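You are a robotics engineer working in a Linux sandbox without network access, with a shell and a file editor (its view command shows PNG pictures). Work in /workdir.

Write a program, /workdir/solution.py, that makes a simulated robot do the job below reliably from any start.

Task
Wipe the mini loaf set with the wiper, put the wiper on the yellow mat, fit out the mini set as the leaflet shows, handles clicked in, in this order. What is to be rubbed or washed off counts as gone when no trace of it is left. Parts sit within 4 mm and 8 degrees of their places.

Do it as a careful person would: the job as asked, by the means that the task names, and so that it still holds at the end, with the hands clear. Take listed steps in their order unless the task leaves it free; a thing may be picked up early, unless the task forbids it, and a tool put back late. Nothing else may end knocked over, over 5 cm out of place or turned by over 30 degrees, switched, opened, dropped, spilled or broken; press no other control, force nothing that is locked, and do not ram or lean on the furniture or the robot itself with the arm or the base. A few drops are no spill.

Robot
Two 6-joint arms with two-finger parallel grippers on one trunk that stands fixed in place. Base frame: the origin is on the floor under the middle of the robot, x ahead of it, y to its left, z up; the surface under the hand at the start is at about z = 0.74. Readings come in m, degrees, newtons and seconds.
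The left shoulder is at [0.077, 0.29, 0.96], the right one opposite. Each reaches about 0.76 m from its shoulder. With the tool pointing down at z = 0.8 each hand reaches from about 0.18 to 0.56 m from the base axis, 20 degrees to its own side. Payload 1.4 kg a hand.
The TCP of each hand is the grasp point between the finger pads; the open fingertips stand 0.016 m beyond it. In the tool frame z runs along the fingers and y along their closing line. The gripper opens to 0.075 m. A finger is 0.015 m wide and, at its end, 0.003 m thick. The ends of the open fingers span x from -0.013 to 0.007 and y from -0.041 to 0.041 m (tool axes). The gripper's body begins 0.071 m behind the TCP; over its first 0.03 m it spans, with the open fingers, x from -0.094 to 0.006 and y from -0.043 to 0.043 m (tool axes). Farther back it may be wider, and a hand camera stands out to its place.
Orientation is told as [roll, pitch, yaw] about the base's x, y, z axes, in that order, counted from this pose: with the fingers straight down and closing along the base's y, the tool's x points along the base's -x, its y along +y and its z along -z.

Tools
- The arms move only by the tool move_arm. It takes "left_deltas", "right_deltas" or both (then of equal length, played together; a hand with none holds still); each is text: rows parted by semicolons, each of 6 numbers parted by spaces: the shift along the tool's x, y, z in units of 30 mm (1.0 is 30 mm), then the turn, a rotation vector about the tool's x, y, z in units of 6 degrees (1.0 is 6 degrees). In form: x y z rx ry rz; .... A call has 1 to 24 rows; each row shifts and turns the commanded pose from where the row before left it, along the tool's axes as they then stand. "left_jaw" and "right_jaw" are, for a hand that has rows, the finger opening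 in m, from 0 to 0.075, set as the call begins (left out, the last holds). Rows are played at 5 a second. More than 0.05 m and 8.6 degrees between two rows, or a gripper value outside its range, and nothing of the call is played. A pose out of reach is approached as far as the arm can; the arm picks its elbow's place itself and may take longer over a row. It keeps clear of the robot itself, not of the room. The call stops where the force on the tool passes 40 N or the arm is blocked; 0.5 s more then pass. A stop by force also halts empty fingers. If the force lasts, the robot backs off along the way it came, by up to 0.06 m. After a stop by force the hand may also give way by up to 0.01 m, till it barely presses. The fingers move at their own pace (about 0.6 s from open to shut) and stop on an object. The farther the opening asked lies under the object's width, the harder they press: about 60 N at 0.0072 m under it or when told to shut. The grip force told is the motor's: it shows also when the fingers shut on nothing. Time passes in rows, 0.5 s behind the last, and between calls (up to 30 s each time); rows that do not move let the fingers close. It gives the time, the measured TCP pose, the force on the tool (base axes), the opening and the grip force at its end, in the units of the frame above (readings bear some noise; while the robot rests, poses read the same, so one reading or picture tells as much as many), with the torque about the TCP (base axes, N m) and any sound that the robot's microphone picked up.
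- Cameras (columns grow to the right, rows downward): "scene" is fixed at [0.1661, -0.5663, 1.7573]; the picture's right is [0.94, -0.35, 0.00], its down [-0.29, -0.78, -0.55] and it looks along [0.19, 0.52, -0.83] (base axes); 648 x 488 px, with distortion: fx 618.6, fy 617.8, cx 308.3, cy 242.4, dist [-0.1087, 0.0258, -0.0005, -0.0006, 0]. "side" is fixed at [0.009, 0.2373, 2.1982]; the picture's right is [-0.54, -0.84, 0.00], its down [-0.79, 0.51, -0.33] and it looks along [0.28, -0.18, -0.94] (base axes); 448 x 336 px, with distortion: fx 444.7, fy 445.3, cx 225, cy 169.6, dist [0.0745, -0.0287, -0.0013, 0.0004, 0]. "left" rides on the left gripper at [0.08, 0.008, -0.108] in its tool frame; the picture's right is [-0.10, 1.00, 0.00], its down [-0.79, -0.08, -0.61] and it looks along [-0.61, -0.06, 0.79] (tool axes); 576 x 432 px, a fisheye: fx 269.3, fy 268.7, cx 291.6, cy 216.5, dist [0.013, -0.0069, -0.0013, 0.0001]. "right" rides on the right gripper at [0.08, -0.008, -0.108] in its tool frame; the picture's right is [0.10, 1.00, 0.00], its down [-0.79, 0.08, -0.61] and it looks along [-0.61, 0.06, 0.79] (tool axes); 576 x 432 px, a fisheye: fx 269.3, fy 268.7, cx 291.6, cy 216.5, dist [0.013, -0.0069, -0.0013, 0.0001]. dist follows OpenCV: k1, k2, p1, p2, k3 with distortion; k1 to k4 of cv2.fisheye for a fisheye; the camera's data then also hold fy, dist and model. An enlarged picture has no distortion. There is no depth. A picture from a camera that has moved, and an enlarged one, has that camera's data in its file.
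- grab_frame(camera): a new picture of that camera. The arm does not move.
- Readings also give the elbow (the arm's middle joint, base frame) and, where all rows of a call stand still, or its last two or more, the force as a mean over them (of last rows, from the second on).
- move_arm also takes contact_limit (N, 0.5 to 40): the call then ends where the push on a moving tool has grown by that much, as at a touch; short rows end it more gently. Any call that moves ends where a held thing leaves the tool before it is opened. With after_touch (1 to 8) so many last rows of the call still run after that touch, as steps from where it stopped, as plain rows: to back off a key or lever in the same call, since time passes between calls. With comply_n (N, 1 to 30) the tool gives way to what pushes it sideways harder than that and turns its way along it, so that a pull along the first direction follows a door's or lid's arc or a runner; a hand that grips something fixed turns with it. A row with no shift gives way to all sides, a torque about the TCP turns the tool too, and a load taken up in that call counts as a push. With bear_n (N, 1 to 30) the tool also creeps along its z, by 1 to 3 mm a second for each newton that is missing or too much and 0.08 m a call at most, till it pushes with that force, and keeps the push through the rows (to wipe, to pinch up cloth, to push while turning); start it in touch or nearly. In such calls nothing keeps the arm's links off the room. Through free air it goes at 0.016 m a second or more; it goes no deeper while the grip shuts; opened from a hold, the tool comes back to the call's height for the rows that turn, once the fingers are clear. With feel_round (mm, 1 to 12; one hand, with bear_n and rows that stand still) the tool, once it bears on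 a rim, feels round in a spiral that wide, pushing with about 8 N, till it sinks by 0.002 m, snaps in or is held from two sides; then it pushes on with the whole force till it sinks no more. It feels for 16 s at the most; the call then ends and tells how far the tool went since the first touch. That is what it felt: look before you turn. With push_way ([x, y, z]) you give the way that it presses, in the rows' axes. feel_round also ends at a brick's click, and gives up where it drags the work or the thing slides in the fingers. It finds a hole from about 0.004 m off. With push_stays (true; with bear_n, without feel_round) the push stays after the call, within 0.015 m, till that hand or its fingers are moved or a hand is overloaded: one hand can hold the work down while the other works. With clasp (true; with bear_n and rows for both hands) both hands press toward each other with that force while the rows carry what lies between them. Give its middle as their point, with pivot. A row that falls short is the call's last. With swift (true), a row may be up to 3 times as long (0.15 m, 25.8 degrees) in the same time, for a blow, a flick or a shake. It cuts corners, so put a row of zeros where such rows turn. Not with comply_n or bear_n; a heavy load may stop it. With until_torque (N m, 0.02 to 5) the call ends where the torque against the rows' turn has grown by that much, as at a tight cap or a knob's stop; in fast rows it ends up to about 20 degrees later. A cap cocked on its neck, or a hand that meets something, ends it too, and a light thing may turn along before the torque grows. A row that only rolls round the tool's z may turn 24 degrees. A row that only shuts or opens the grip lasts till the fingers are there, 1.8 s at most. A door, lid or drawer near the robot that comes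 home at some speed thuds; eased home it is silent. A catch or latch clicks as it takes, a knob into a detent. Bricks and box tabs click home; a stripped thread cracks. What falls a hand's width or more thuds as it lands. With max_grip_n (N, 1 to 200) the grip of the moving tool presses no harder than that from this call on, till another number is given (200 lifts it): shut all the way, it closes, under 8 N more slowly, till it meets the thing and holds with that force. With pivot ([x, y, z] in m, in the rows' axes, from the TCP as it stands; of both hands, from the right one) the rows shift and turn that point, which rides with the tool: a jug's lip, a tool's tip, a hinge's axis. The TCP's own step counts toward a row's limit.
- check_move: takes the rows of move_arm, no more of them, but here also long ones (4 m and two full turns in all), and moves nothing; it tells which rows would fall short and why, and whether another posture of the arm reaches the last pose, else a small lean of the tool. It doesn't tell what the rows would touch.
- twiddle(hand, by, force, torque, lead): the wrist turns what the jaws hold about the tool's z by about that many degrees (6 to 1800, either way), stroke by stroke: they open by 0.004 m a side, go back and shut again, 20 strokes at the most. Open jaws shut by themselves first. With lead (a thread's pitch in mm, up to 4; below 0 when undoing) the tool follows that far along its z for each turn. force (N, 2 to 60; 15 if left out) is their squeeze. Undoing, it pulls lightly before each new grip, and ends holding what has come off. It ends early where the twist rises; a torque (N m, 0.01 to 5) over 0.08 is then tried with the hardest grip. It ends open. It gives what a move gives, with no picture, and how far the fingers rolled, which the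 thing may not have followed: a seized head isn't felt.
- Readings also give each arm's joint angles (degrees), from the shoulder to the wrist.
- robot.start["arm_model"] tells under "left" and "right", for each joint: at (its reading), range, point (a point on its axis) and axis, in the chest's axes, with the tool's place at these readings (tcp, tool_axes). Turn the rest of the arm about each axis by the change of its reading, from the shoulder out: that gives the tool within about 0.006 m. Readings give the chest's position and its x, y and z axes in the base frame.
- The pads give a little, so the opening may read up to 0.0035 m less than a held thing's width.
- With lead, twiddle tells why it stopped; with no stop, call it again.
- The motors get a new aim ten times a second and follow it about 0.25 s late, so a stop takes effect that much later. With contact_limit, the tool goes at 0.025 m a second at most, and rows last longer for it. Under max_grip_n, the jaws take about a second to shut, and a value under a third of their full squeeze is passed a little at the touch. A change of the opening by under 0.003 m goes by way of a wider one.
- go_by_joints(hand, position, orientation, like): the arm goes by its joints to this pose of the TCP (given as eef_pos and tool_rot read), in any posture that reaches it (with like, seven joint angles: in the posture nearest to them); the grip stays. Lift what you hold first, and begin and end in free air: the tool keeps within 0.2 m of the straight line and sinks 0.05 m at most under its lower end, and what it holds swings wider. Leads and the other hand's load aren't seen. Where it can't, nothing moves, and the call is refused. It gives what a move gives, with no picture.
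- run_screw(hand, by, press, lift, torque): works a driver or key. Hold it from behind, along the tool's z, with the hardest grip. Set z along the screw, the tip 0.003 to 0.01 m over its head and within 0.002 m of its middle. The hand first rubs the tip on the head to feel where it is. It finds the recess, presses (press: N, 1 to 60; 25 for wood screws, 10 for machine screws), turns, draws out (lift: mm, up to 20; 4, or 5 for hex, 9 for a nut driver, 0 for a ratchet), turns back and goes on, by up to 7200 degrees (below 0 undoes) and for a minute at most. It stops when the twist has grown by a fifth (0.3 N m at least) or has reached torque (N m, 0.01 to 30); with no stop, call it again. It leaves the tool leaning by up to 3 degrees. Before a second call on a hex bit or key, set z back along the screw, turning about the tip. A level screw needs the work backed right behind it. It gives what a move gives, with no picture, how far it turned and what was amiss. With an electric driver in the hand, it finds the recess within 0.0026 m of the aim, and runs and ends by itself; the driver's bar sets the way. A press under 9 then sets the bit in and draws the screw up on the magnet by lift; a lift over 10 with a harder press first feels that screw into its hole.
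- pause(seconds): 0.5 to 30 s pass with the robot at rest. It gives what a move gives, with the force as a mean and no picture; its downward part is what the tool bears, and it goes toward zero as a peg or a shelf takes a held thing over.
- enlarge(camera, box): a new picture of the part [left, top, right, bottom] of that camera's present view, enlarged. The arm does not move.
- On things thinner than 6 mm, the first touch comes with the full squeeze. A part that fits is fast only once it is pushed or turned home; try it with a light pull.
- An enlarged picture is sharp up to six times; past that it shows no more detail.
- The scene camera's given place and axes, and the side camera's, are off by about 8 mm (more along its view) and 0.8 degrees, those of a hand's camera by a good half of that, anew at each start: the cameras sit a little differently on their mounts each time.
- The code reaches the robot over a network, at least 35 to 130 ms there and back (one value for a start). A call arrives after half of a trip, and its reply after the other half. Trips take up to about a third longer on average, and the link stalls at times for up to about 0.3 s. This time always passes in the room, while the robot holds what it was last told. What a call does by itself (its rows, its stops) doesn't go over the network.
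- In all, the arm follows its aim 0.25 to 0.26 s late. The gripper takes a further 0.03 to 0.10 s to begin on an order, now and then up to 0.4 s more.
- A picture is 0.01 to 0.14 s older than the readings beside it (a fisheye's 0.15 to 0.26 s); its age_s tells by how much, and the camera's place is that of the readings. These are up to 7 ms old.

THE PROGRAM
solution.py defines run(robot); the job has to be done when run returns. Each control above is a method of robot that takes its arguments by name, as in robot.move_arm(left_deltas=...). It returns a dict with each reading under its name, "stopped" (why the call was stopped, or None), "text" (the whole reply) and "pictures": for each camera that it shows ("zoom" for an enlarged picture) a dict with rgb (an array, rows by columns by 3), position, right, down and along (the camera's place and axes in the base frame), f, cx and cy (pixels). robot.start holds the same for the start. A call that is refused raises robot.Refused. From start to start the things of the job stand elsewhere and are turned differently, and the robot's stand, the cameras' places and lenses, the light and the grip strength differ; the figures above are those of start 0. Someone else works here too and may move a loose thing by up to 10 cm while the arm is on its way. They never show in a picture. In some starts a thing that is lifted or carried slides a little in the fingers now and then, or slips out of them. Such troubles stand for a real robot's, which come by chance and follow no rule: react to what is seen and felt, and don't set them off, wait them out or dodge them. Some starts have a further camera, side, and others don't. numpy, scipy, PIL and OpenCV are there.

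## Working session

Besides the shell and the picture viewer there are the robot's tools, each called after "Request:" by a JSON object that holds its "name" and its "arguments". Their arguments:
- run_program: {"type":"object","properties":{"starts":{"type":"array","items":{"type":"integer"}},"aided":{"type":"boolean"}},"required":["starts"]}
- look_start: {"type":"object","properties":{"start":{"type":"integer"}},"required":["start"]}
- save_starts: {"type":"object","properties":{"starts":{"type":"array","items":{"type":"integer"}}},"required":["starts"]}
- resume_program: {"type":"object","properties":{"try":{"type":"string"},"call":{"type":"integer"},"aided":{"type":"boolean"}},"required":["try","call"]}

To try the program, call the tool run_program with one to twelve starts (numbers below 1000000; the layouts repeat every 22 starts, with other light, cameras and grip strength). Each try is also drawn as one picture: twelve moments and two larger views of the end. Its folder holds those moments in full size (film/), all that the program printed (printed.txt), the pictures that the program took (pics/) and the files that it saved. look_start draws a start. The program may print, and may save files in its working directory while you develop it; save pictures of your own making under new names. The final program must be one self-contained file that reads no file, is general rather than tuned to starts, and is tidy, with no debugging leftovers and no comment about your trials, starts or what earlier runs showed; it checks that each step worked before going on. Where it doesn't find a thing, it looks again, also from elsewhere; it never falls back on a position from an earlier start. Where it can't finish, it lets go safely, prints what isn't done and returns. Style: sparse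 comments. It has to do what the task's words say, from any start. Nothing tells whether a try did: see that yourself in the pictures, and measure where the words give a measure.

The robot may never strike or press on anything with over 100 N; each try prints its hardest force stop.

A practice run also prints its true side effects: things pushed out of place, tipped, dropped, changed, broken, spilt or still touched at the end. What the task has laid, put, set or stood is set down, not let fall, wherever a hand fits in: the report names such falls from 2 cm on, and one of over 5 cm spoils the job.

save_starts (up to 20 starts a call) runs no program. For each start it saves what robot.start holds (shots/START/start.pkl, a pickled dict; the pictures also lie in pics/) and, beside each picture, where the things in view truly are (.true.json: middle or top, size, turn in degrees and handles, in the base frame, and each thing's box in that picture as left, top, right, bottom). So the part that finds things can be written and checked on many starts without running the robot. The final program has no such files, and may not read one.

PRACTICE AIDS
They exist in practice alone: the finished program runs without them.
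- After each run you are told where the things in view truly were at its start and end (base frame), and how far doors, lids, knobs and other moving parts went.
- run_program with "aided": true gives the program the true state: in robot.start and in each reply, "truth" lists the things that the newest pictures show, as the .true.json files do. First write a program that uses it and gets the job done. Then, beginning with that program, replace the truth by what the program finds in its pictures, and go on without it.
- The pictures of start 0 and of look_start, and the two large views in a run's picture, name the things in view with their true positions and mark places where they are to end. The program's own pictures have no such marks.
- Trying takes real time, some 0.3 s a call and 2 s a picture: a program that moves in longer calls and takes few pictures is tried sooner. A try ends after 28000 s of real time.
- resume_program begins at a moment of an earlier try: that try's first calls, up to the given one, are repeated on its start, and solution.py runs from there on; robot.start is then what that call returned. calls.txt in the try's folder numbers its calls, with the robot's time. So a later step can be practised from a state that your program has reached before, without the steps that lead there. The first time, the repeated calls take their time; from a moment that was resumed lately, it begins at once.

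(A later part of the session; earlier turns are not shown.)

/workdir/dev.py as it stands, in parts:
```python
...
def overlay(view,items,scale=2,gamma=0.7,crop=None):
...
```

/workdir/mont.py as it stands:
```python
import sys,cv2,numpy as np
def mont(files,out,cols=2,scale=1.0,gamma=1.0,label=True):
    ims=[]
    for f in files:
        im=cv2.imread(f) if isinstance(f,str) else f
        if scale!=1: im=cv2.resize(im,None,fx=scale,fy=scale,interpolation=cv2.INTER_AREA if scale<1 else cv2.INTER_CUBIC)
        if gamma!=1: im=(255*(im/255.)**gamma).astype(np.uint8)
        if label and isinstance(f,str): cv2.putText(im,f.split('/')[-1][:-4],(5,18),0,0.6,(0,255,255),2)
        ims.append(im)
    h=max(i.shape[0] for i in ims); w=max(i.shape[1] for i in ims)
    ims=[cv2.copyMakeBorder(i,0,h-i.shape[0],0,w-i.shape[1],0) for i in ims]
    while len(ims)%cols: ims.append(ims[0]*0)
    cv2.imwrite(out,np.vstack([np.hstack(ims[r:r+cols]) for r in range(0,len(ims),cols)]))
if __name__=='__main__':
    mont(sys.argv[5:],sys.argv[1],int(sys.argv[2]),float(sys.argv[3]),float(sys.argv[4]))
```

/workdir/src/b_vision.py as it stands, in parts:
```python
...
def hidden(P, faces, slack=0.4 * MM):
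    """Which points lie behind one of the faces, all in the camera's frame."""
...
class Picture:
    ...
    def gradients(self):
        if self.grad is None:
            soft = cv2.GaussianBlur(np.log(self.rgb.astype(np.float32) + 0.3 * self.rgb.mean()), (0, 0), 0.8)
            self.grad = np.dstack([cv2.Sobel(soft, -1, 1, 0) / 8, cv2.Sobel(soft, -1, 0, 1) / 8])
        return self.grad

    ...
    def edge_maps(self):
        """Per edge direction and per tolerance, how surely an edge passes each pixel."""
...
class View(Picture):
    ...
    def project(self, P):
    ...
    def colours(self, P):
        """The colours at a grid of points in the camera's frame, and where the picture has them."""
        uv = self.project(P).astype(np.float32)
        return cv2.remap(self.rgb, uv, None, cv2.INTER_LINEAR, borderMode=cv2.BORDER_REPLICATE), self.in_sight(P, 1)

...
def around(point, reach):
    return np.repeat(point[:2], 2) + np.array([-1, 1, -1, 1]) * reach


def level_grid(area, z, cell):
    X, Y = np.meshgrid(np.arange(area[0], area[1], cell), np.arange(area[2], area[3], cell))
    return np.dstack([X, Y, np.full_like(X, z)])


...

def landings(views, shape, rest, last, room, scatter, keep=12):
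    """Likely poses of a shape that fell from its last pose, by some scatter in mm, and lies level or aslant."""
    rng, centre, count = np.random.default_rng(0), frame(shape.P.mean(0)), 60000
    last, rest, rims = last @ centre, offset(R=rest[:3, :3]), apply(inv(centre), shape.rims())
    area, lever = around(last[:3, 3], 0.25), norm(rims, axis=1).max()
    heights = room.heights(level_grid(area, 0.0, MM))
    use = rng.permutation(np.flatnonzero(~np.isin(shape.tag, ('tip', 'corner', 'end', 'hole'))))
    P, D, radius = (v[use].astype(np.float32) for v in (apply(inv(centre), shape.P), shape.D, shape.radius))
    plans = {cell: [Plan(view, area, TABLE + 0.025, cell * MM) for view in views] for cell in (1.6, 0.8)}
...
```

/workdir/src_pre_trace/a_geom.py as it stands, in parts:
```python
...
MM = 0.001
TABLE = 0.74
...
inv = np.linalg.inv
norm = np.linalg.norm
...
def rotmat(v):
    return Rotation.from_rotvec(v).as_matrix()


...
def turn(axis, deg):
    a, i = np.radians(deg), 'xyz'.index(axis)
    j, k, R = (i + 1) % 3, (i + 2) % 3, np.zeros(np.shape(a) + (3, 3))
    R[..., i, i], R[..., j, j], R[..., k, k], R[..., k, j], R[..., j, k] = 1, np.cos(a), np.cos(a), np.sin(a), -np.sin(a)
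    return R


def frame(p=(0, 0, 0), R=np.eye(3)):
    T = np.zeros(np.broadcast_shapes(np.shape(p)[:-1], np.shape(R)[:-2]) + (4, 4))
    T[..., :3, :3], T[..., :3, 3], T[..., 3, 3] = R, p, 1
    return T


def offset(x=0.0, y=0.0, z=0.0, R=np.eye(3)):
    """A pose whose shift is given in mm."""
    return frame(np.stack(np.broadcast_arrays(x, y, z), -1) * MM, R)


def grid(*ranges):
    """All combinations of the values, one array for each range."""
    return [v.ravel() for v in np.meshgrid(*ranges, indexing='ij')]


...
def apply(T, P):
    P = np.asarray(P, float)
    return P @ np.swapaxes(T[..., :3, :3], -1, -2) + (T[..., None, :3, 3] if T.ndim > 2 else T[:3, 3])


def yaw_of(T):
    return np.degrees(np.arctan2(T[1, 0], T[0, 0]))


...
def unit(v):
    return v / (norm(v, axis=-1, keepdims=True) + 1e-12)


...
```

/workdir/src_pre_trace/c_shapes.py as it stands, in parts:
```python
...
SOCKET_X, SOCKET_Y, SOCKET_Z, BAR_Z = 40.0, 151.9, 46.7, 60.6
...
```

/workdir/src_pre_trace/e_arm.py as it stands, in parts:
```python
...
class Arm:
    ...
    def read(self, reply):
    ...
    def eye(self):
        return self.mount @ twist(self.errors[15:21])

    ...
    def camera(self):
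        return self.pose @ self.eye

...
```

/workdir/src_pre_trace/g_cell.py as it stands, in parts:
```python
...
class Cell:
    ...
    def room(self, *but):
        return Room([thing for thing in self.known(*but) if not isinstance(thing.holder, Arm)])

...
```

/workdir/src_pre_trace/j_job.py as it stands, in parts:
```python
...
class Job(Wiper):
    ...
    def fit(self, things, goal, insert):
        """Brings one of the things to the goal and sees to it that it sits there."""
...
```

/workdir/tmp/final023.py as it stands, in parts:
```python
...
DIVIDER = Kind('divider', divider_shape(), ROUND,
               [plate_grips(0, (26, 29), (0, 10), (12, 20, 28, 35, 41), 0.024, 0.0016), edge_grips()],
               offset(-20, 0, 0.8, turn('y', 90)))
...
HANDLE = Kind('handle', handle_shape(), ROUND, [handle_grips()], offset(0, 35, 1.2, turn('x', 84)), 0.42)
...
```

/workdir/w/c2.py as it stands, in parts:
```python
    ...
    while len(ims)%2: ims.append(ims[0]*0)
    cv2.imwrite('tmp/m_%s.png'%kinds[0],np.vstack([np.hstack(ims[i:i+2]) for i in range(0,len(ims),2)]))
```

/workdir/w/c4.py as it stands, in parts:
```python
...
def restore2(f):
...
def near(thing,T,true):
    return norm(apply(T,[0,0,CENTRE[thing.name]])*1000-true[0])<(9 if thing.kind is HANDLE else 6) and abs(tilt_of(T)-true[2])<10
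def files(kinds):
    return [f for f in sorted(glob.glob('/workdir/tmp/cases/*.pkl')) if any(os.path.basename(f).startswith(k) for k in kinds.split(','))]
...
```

View /workdir/tmp/m.png

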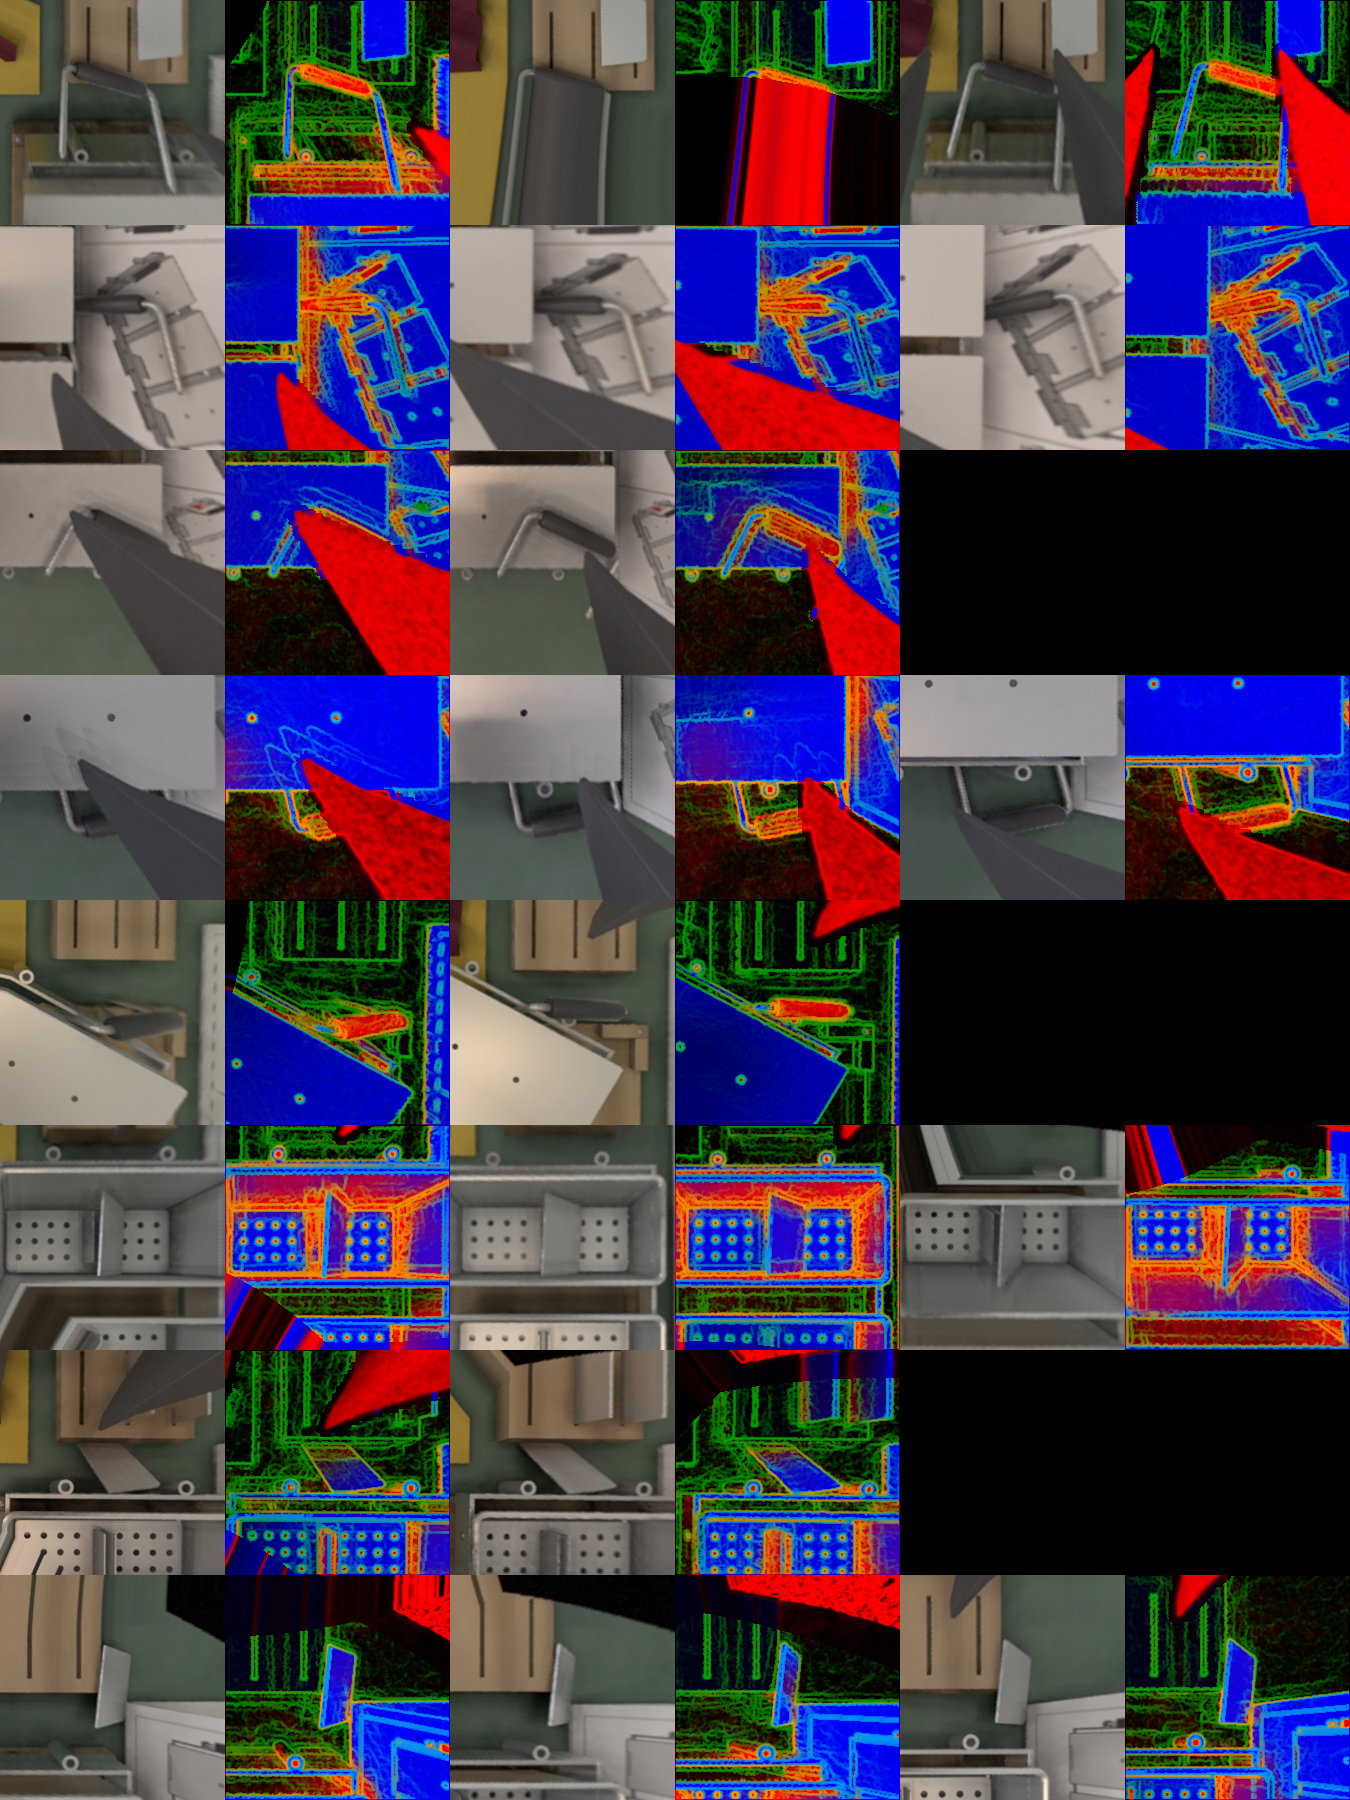

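```bash
cd /workdir && cat > w/land.py <<'EOF'
PAR=dict(edge=0.05,skin=0.5,count=60000)
class Plan(Picture):
    def __init__(self, view, area, z, cell, dark):
        points = level_grid(area, z, cell)
        P = apply(inv(view.camera), points)
        rgb, shown = view.colours(P)
        super().__init__(rgb)
        hand = hidden(P[::4, ::4].reshape(-1, 3), view.cover).reshape(shown[::4, ::4].shape)
        shown &= cv2.resize(ndimage.binary_dilation(hand).astype(np.uint8), (self.w, self.h)) == 0
        g=Picture.edge_maps.__globals__; old=g['EDGE']; g['EDGE']=PAR['edge']
        self.maps = {r: m * shown for r, m in self.edge_maps().items()}; g['EDGE']=old
        r, g, b = np.moveaxis(np.log(cv2.GaussianBlur(rgb.astype(np.float32), (0, 0), 0.8) + 8), -1, 0)
        tone = np.exp(-((g - (r + b) / 2) / 0.1) ** 2 - ((r - b) / 0.4) ** 2)
        if dark:
            tone /= 1 + np.exp((g - np.log(np.percentile(view.rgb[..., 1], 90) + 8) + 0.65) / 0.1)
        else:
            tone /= 1 + (norm(self.gradients(), axis=-1) / 0.04) ** 2
        self.tone = ((tone - 0.5) * shown).astype(np.float32)
        self.eye, self.corner, self.cell = view.camera[:3, 3].astype(np.float32), points[0, 0] - view.camera[:3, 3], cell

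    def cells(self, ray):
        i, j = (((ray[k] / np.minimum(ray[2], -0.01) * float(self.corner[2]) - float(self.corner[k])) / self.cell + 0.5).astype(np.int32).clip(0, n - 1)
                for k, n in ((0, self.w), (1, self.h)))
        return j * self.w + i

    def agreement(self, P, D, radius, r):
        ray = P - self.eye[:, None, None]
        across = np.array([D[i - 2] * ray[i - 1] - D[i - 1] * ray[i - 2] for i in range(3)])
        size = np.sqrt((across * across).sum(0)) + 1e-6
        layer = (np.arctan2(across[1], across[0]) * (self.BINS / np.pi) + (self.BINS + 0.5)).astype(np.int32) % self.BINS
        return (self.maps[r].ravel()[layer * self.h * self.w + self.cells(ray + across * (radius / size))] * size / np.sqrt((ray * ray).sum(0))).mean(-1)

    def skin(self, S):
        return self.tone.ravel()[self.cells(S - self.eye[:, None, None])].mean(-1)


def landings(views, kind, last, room, scatter, keep=12, extra=None):
    shape, rest = kind.shape, kind.rest
    rng, centre, count = np.random.default_rng(0), frame(shape.P.mean(0)), PAR['count']
    last, rest, rims = last @ centre, offset(R=rest[:3, :3]), apply(inv(centre), shape.rims())
    area, lever = around(last[:3, 3], 0.25), norm(rims, axis=1).max()
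    heights = room.heights(level_grid(area, 0.0, MM))
    use = rng.permutation(np.flatnonzero(~np.isin(shape.tag, ('tip', 'corner', 'end', 'hole'))))
    P, D, radius = (v[use].astype(np.float32) for v in (apply(inv(centre), shape.P), shape.D, shape.radius))
    skin = {HANDLE: np.transpose(grid(np.linspace(-27, 27, 8), (0,), (BAR_Z,))), DIVIDER: np.transpose(grid((0,), (-22, -7, 7, 22), (6, 20, 34)))}.get(kind)
    S = None if skin is None else apply(inv(centre), skin * MM).astype(np.float32)
    plans = {cell: [Plan(view, area, TABLE + 0.025, cell * MM, kind is HANDLE) for view in views] for cell in (1.6, 0.8)}

    def rested(T, thinned):
        ground = ndimage.minimum_filter(heights, thinned)
        for part in np.array_split(T, len(T) // 3000 + 1):
            at = apply(part.astype(np.float32), rims[::2])
            i = ((at[..., :2] - area[::2]) / MM).astype(int).clip(0, min(ground.shape) - 1)
            part[:, 2, 3] += (ground[i[..., 1], i[..., 0]] - at[..., 2]).max(1)
        return T

    def worth(T, cell, r, n):
        value = []
        for part in np.array_split(np.moveaxis(T[:, :3], 1, 0).astype(np.float32), len(T) // 500 + 1, 1):
            at, along = part[..., :3] @ P[:n].T + part[..., 3:], part[..., :3] @ D[:n].T
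            total = 0
            for plan in plans[cell]:
                v = plan.agreement(at, along, radius[:n], r)
                if S is not None:
                    v = v + PAR['skin'] * plan.skin(part[..., :3] @ S.T + part[..., 3:])
                if kind is DIVIDER:
                    v *= np.minimum(1, 0.45 + 1.5 * np.abs((part[..., 0].T * unit(part[..., 3].T - plan.eye)).sum(1)))
                total = total + v
            value.append(total)
        return np.concatenate(value)

    def best(T, value, keep, apart):
        T = T[np.argsort(-value)[:12 * keep]]
        ends = apply(T, P[:12]); marks = np.c_[ends.mean(1), (ends - ends.mean(1, keepdims=True)).std(1)]
        marks = np.c_[T[:, :3, 3], lever / 2 * np.einsum('nij,j,nkj->nik', T[:, :3, :3], P.var(0) / P.var(0).max(), T[:, :3, :3]).reshape(-1, 9)].astype(np.float32)
        alive, chosen = np.ones(len(T), bool), []
        while alive.any() and len(chosen) < keep:
            chosen.append(alive.argmax())
            alive &= norm(marks - marks[chosen[-1]], axis=1) > apart * MM
        return T[chosen]

    starts = []
    for mm, yaw, tilt, thinned in ((0.4, 12, 0, 2), (1, 200, 0, 2), (0.4, 15, 15, 2), (0.4, 25, 25, 9), (1, 200, 12, 2), (1, 200, 12, 9), (0.7, 200, 40, 9)):
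        x, y, a, b, c = rng.standard_normal((5, count)) * np.array([[mm * scatter]] * 2 + [[yaw], [tilt], [tilt]])
        T = frame(last[:3, 3]) @ offset(x, y, 0, turn('z', yaw_of(last) + a) @ turn('x', b) @ turn('y', c)) @ rest
        starts.append(rested(T, thinned))
    shift, angle = rng.standard_normal((2, count, 3))
    starts.append(rested(frame(12 * MM * shift) @ last @ frame(R=rotmat(0.4 * angle)), 9))
    T = np.concatenate(starts)
    T = best(T, worth(T, 1.6, 4, 32), 1000, 9)
    for cell, r, jump, n in ((1.6, 4, 4, 1000), (1.6, 4, 3, 600), (1.6, 2, 2.5, 400), (1.6, 2, 2, 250), (0.8, 2, 1.5, 150), (0.8, 2, 1.2, 100), (0.8, 2, 1, 60),
                             (0.8, 1, 0.7, 40), (0.8, 1, 0.5, keep)):
        shift, angle = rng.standard_normal((2, len(T), 48, 3)) * jump * MM
        shift[:, 0] = angle[:, 0] = 0
        T = frame(shift) @ T[:, None] @ frame(R=rotmat(1.4 * angle.reshape(-1, 3) / lever)).reshape(len(T), 48, 4, 4)
        value = worth(T.reshape(-1, 4, 4), cell, r, 64).reshape(len(T), -1)
        T = best(T[np.arange(len(T)), value.argmax(1)], value.max(1), n, 9)
    landings.value = worth(T, 0.8, 1, 64) / len(views)
    return T @ inv(centre)
EOF
cat > w/c6.py <<'EOF'
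from w.c4 import *
exec(open('/workdir/w/land.py').read(), Job.fit.__globals__)
landings=Job.fit.__globals__['landings']; PAR=Job.fit.__globals__['PAR']
for a in sys.argv[2:]: k,v=a.split('='); PAR[k]=eval(v)
ims=[]
for f in files(sys.argv[1]):
    job,thing,views,true=restore2(f); t=time.time()
    if true[2]<12 and thing.kind in (DIVIDER,HANDLE) or '_23_14' in f and true[2]<20: continue
    L=landings(views[:3],thing.kind,job.last,job.room(),65 if thing.kind is HANDLE else 40)
    hit=[near(thing,T,true) for T in L]
    print(os.path.basename(f),'tilt',true[2],len(views),''.join('X' if h else '.' for h in hit),landings.value[:4],landings.value[hit][:1],'%.0fs'%(time.time()-t),flush=True)
    if not hit[0]:
        row=[]
        for v in (views[:3]*2)[:3]:
            uv=v.project(apply(inv(v.camera),true[0]/1000)); u,w=np.clip(uv,[120,120],[v.w-120,v.h-120]).astype(int)
            im=overlay(v,[(thing.shape,inv(v.camera)@L[0],(0,0,255))],1,0.7,(u-120,w-120,u+120,w+120)); 
            cv2.circle(im,tuple(((uv-[u-120,w-120])).astype(int)),3,(0,255,0),-1); row.append(im)
        im=np.hstack(row); cv2.putText(im,os.path.basename(f),(2,14),0,0.5,(0,255,255),1); ims.append(im)
if ims:
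    while len(ims)%2: ims.append(ims[0]*0)
    cv2.imwrite('tmp/m_%s.png'%sys.argv[1],np.vstack([np.hstack(ims[i:i+2]) for i in range(0,len(ims),2)]))
EOF
(timeout 570 ./py w/c6.py handle > tmp/h.txt 2>&1 &); timeout 570 ./py w/c6.py divider > tmp/d.txt 2>&1; cat tmp/d.txt tmp/h.txt
```

```text
divider_24_214.pkl tilt 113.0 2 .X.......... [0.7  0.63 0.56 0.55] [0.63] 17s
divider_26_118.pkl tilt 90.0 2 X........... [0.87 0.59 0.52 0.5 ] [0.87] 18s
divider_26_142.pkl tilt 89.0 2 XX...X...... [0.81 0.6  0.56 0.49] [0.81] 18s
divider_26_160.pkl tilt 89.0 2 ...X........ [0.67 0.65 0.63 0.61] [0.61] 20s
divider_26_184.pkl tilt 90.0 2 XX.......... [0.82 0.79 0.78 0.62] [0.82] 19s
divider_28_190.pkl tilt 90.0 2 X........... [1.   0.66 0.62 0.61] [1.] 17s
divider_29_387.pkl tilt 53.0 3 ..X......... [0.5  0.48 0.47 0.46] [0.47] 25s
divider_29_524.pkl tilt 90.0 2 X........ [0.74 0.55 0.54 0.51] [0.74] 17s
divider_35_170.pkl tilt 86.0 2 ............ [0.57 0.55 0.54 0.51] [] 20s
divider_39_152.pkl tilt 54.0 3 ............ [0.5  0.5  0.49 0.45] [] 23s
divider_39_268.pkl tilt 59.0 3 ......X..... [0.54 0.53 0.53 0.52] [0.47] 23s
handle_23_1413.pkl tilt 91.0 3 X.X......... [0.65 0.53 0.5  0.47] [0.65] 26s
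handle_26_469.pkl tilt 85.0 2 XX..X....... [0.68 0.65 0.62 0.58] [0.68] 20s
handle_29_822.pkl tilt 123.0 3 ...........X [0.54 0.51 0.51 0.51] [0.47] 31s
handle_35_541.pkl tilt 97.0 3 .X.......... [0.37 0.37 0.36 0.36] [0.37] 31s
handle_36_458.pkl tilt 85.0 2 ............ [0.43 0.43 0.42 0.41] [] 25s
handle_39_496.pkl tilt 76.0 3 ............ [0.49 0.43 0.42 0.41] [] 29s
handle_40_353.pkl tilt 85.0 3 ............ [0.4  0.38 0.35 0.35] [] 28s
handle_40_383.pkl tilt 88.0 3 ............ [0.21 0.21 0.2  0.2 ] [] 26s
```

View /workdir/tmp/m_handle.png

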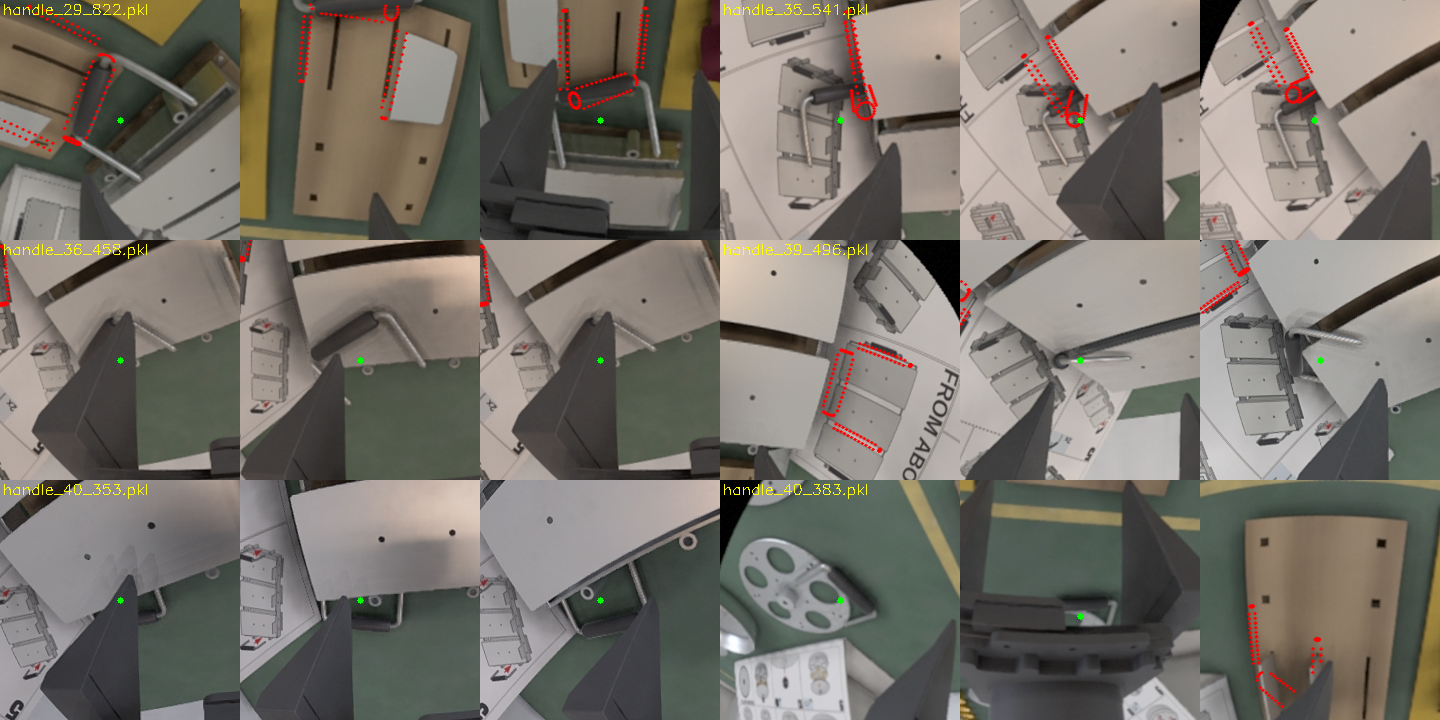

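View /workdir/tmp/m_divider.png

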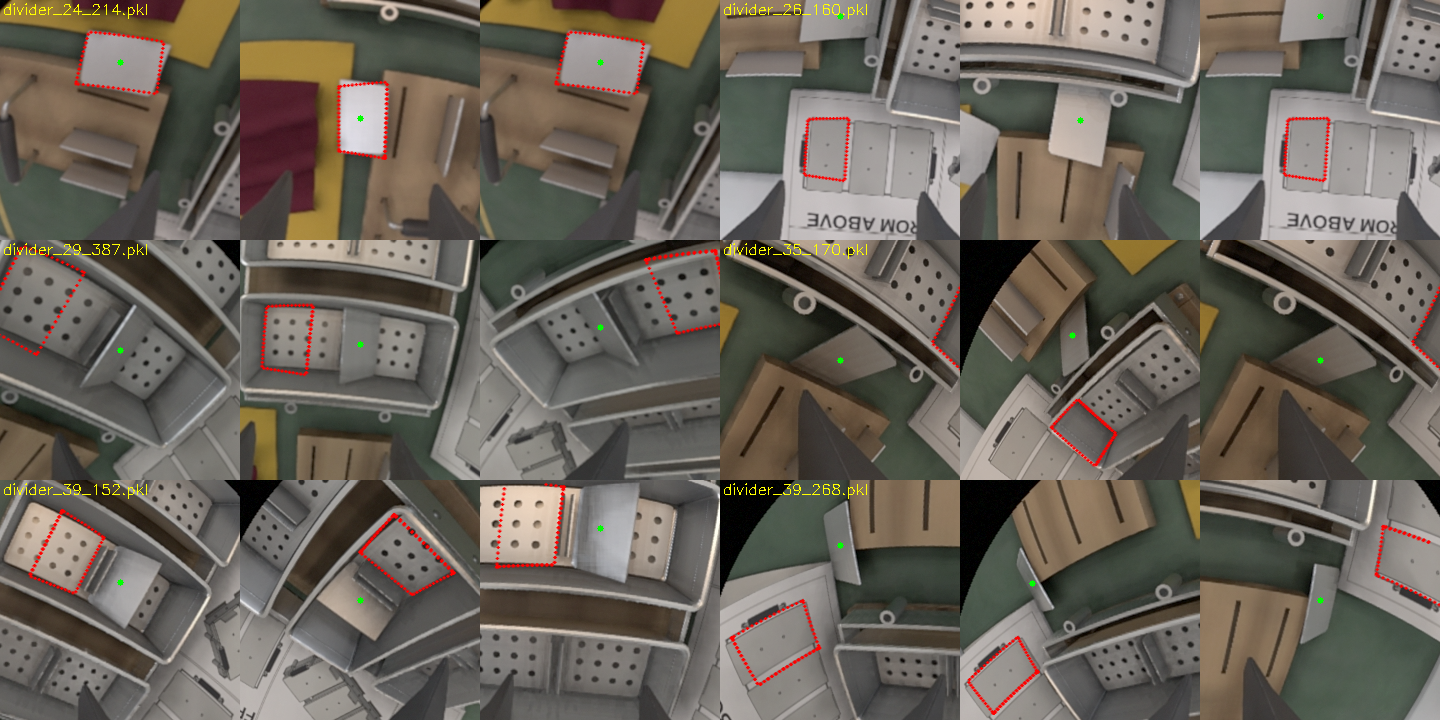

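```bash
cd /workdir && ls runs/023_start53/pics | grep -E "scene.png" | tr '\n' ' '; ls runs/023_start54/pics | grep -E "scene.png" | tr '\n' ' '; cat > w/c7.py <<'EOF'
from dev import *
ims=[]
for s in (53,54):
    fs=sorted(glob.glob(f'/workdir/runs/023_start{s}/pics/*scene.png'))
    a,b=[cv2.imread(f).astype(np.float32) for f in fs[-2:]]
    la,lb=[np.log(cv2.GaussianBlur(x,(0,0),0.7)+15) for x in (a,b)]
    d=lb-la; print(np.median(d,(0,1)), np.median(np.abs(d-np.median(d,(0,1)))))
    d=norm(d-np.median(d,(0,1)),axis=2)
    ims.append(np.hstack([255*(b/255)**0.7,np.dstack([d*800]*3).clip(0,255)]))
cv2.imwrite('tmp/m.png',np.vstack(ims))
EOF
./py w/c7.py
```

```text
000_scene.png 007_scene.png 040_scene.png 106_scene.png 000_scene.png 007_scene.png 040_scene.png 074_scene.png 123_scene.png 545_scene.png [-0. -0. -0.] 0.0041537285
[0. 0. 0.] 0.005110264[ WARN:0@1.092] global loadsave.cpp:1063 imwrite_ Unsupported depth image for selected encoder is fallbacked to CV_8U.
```

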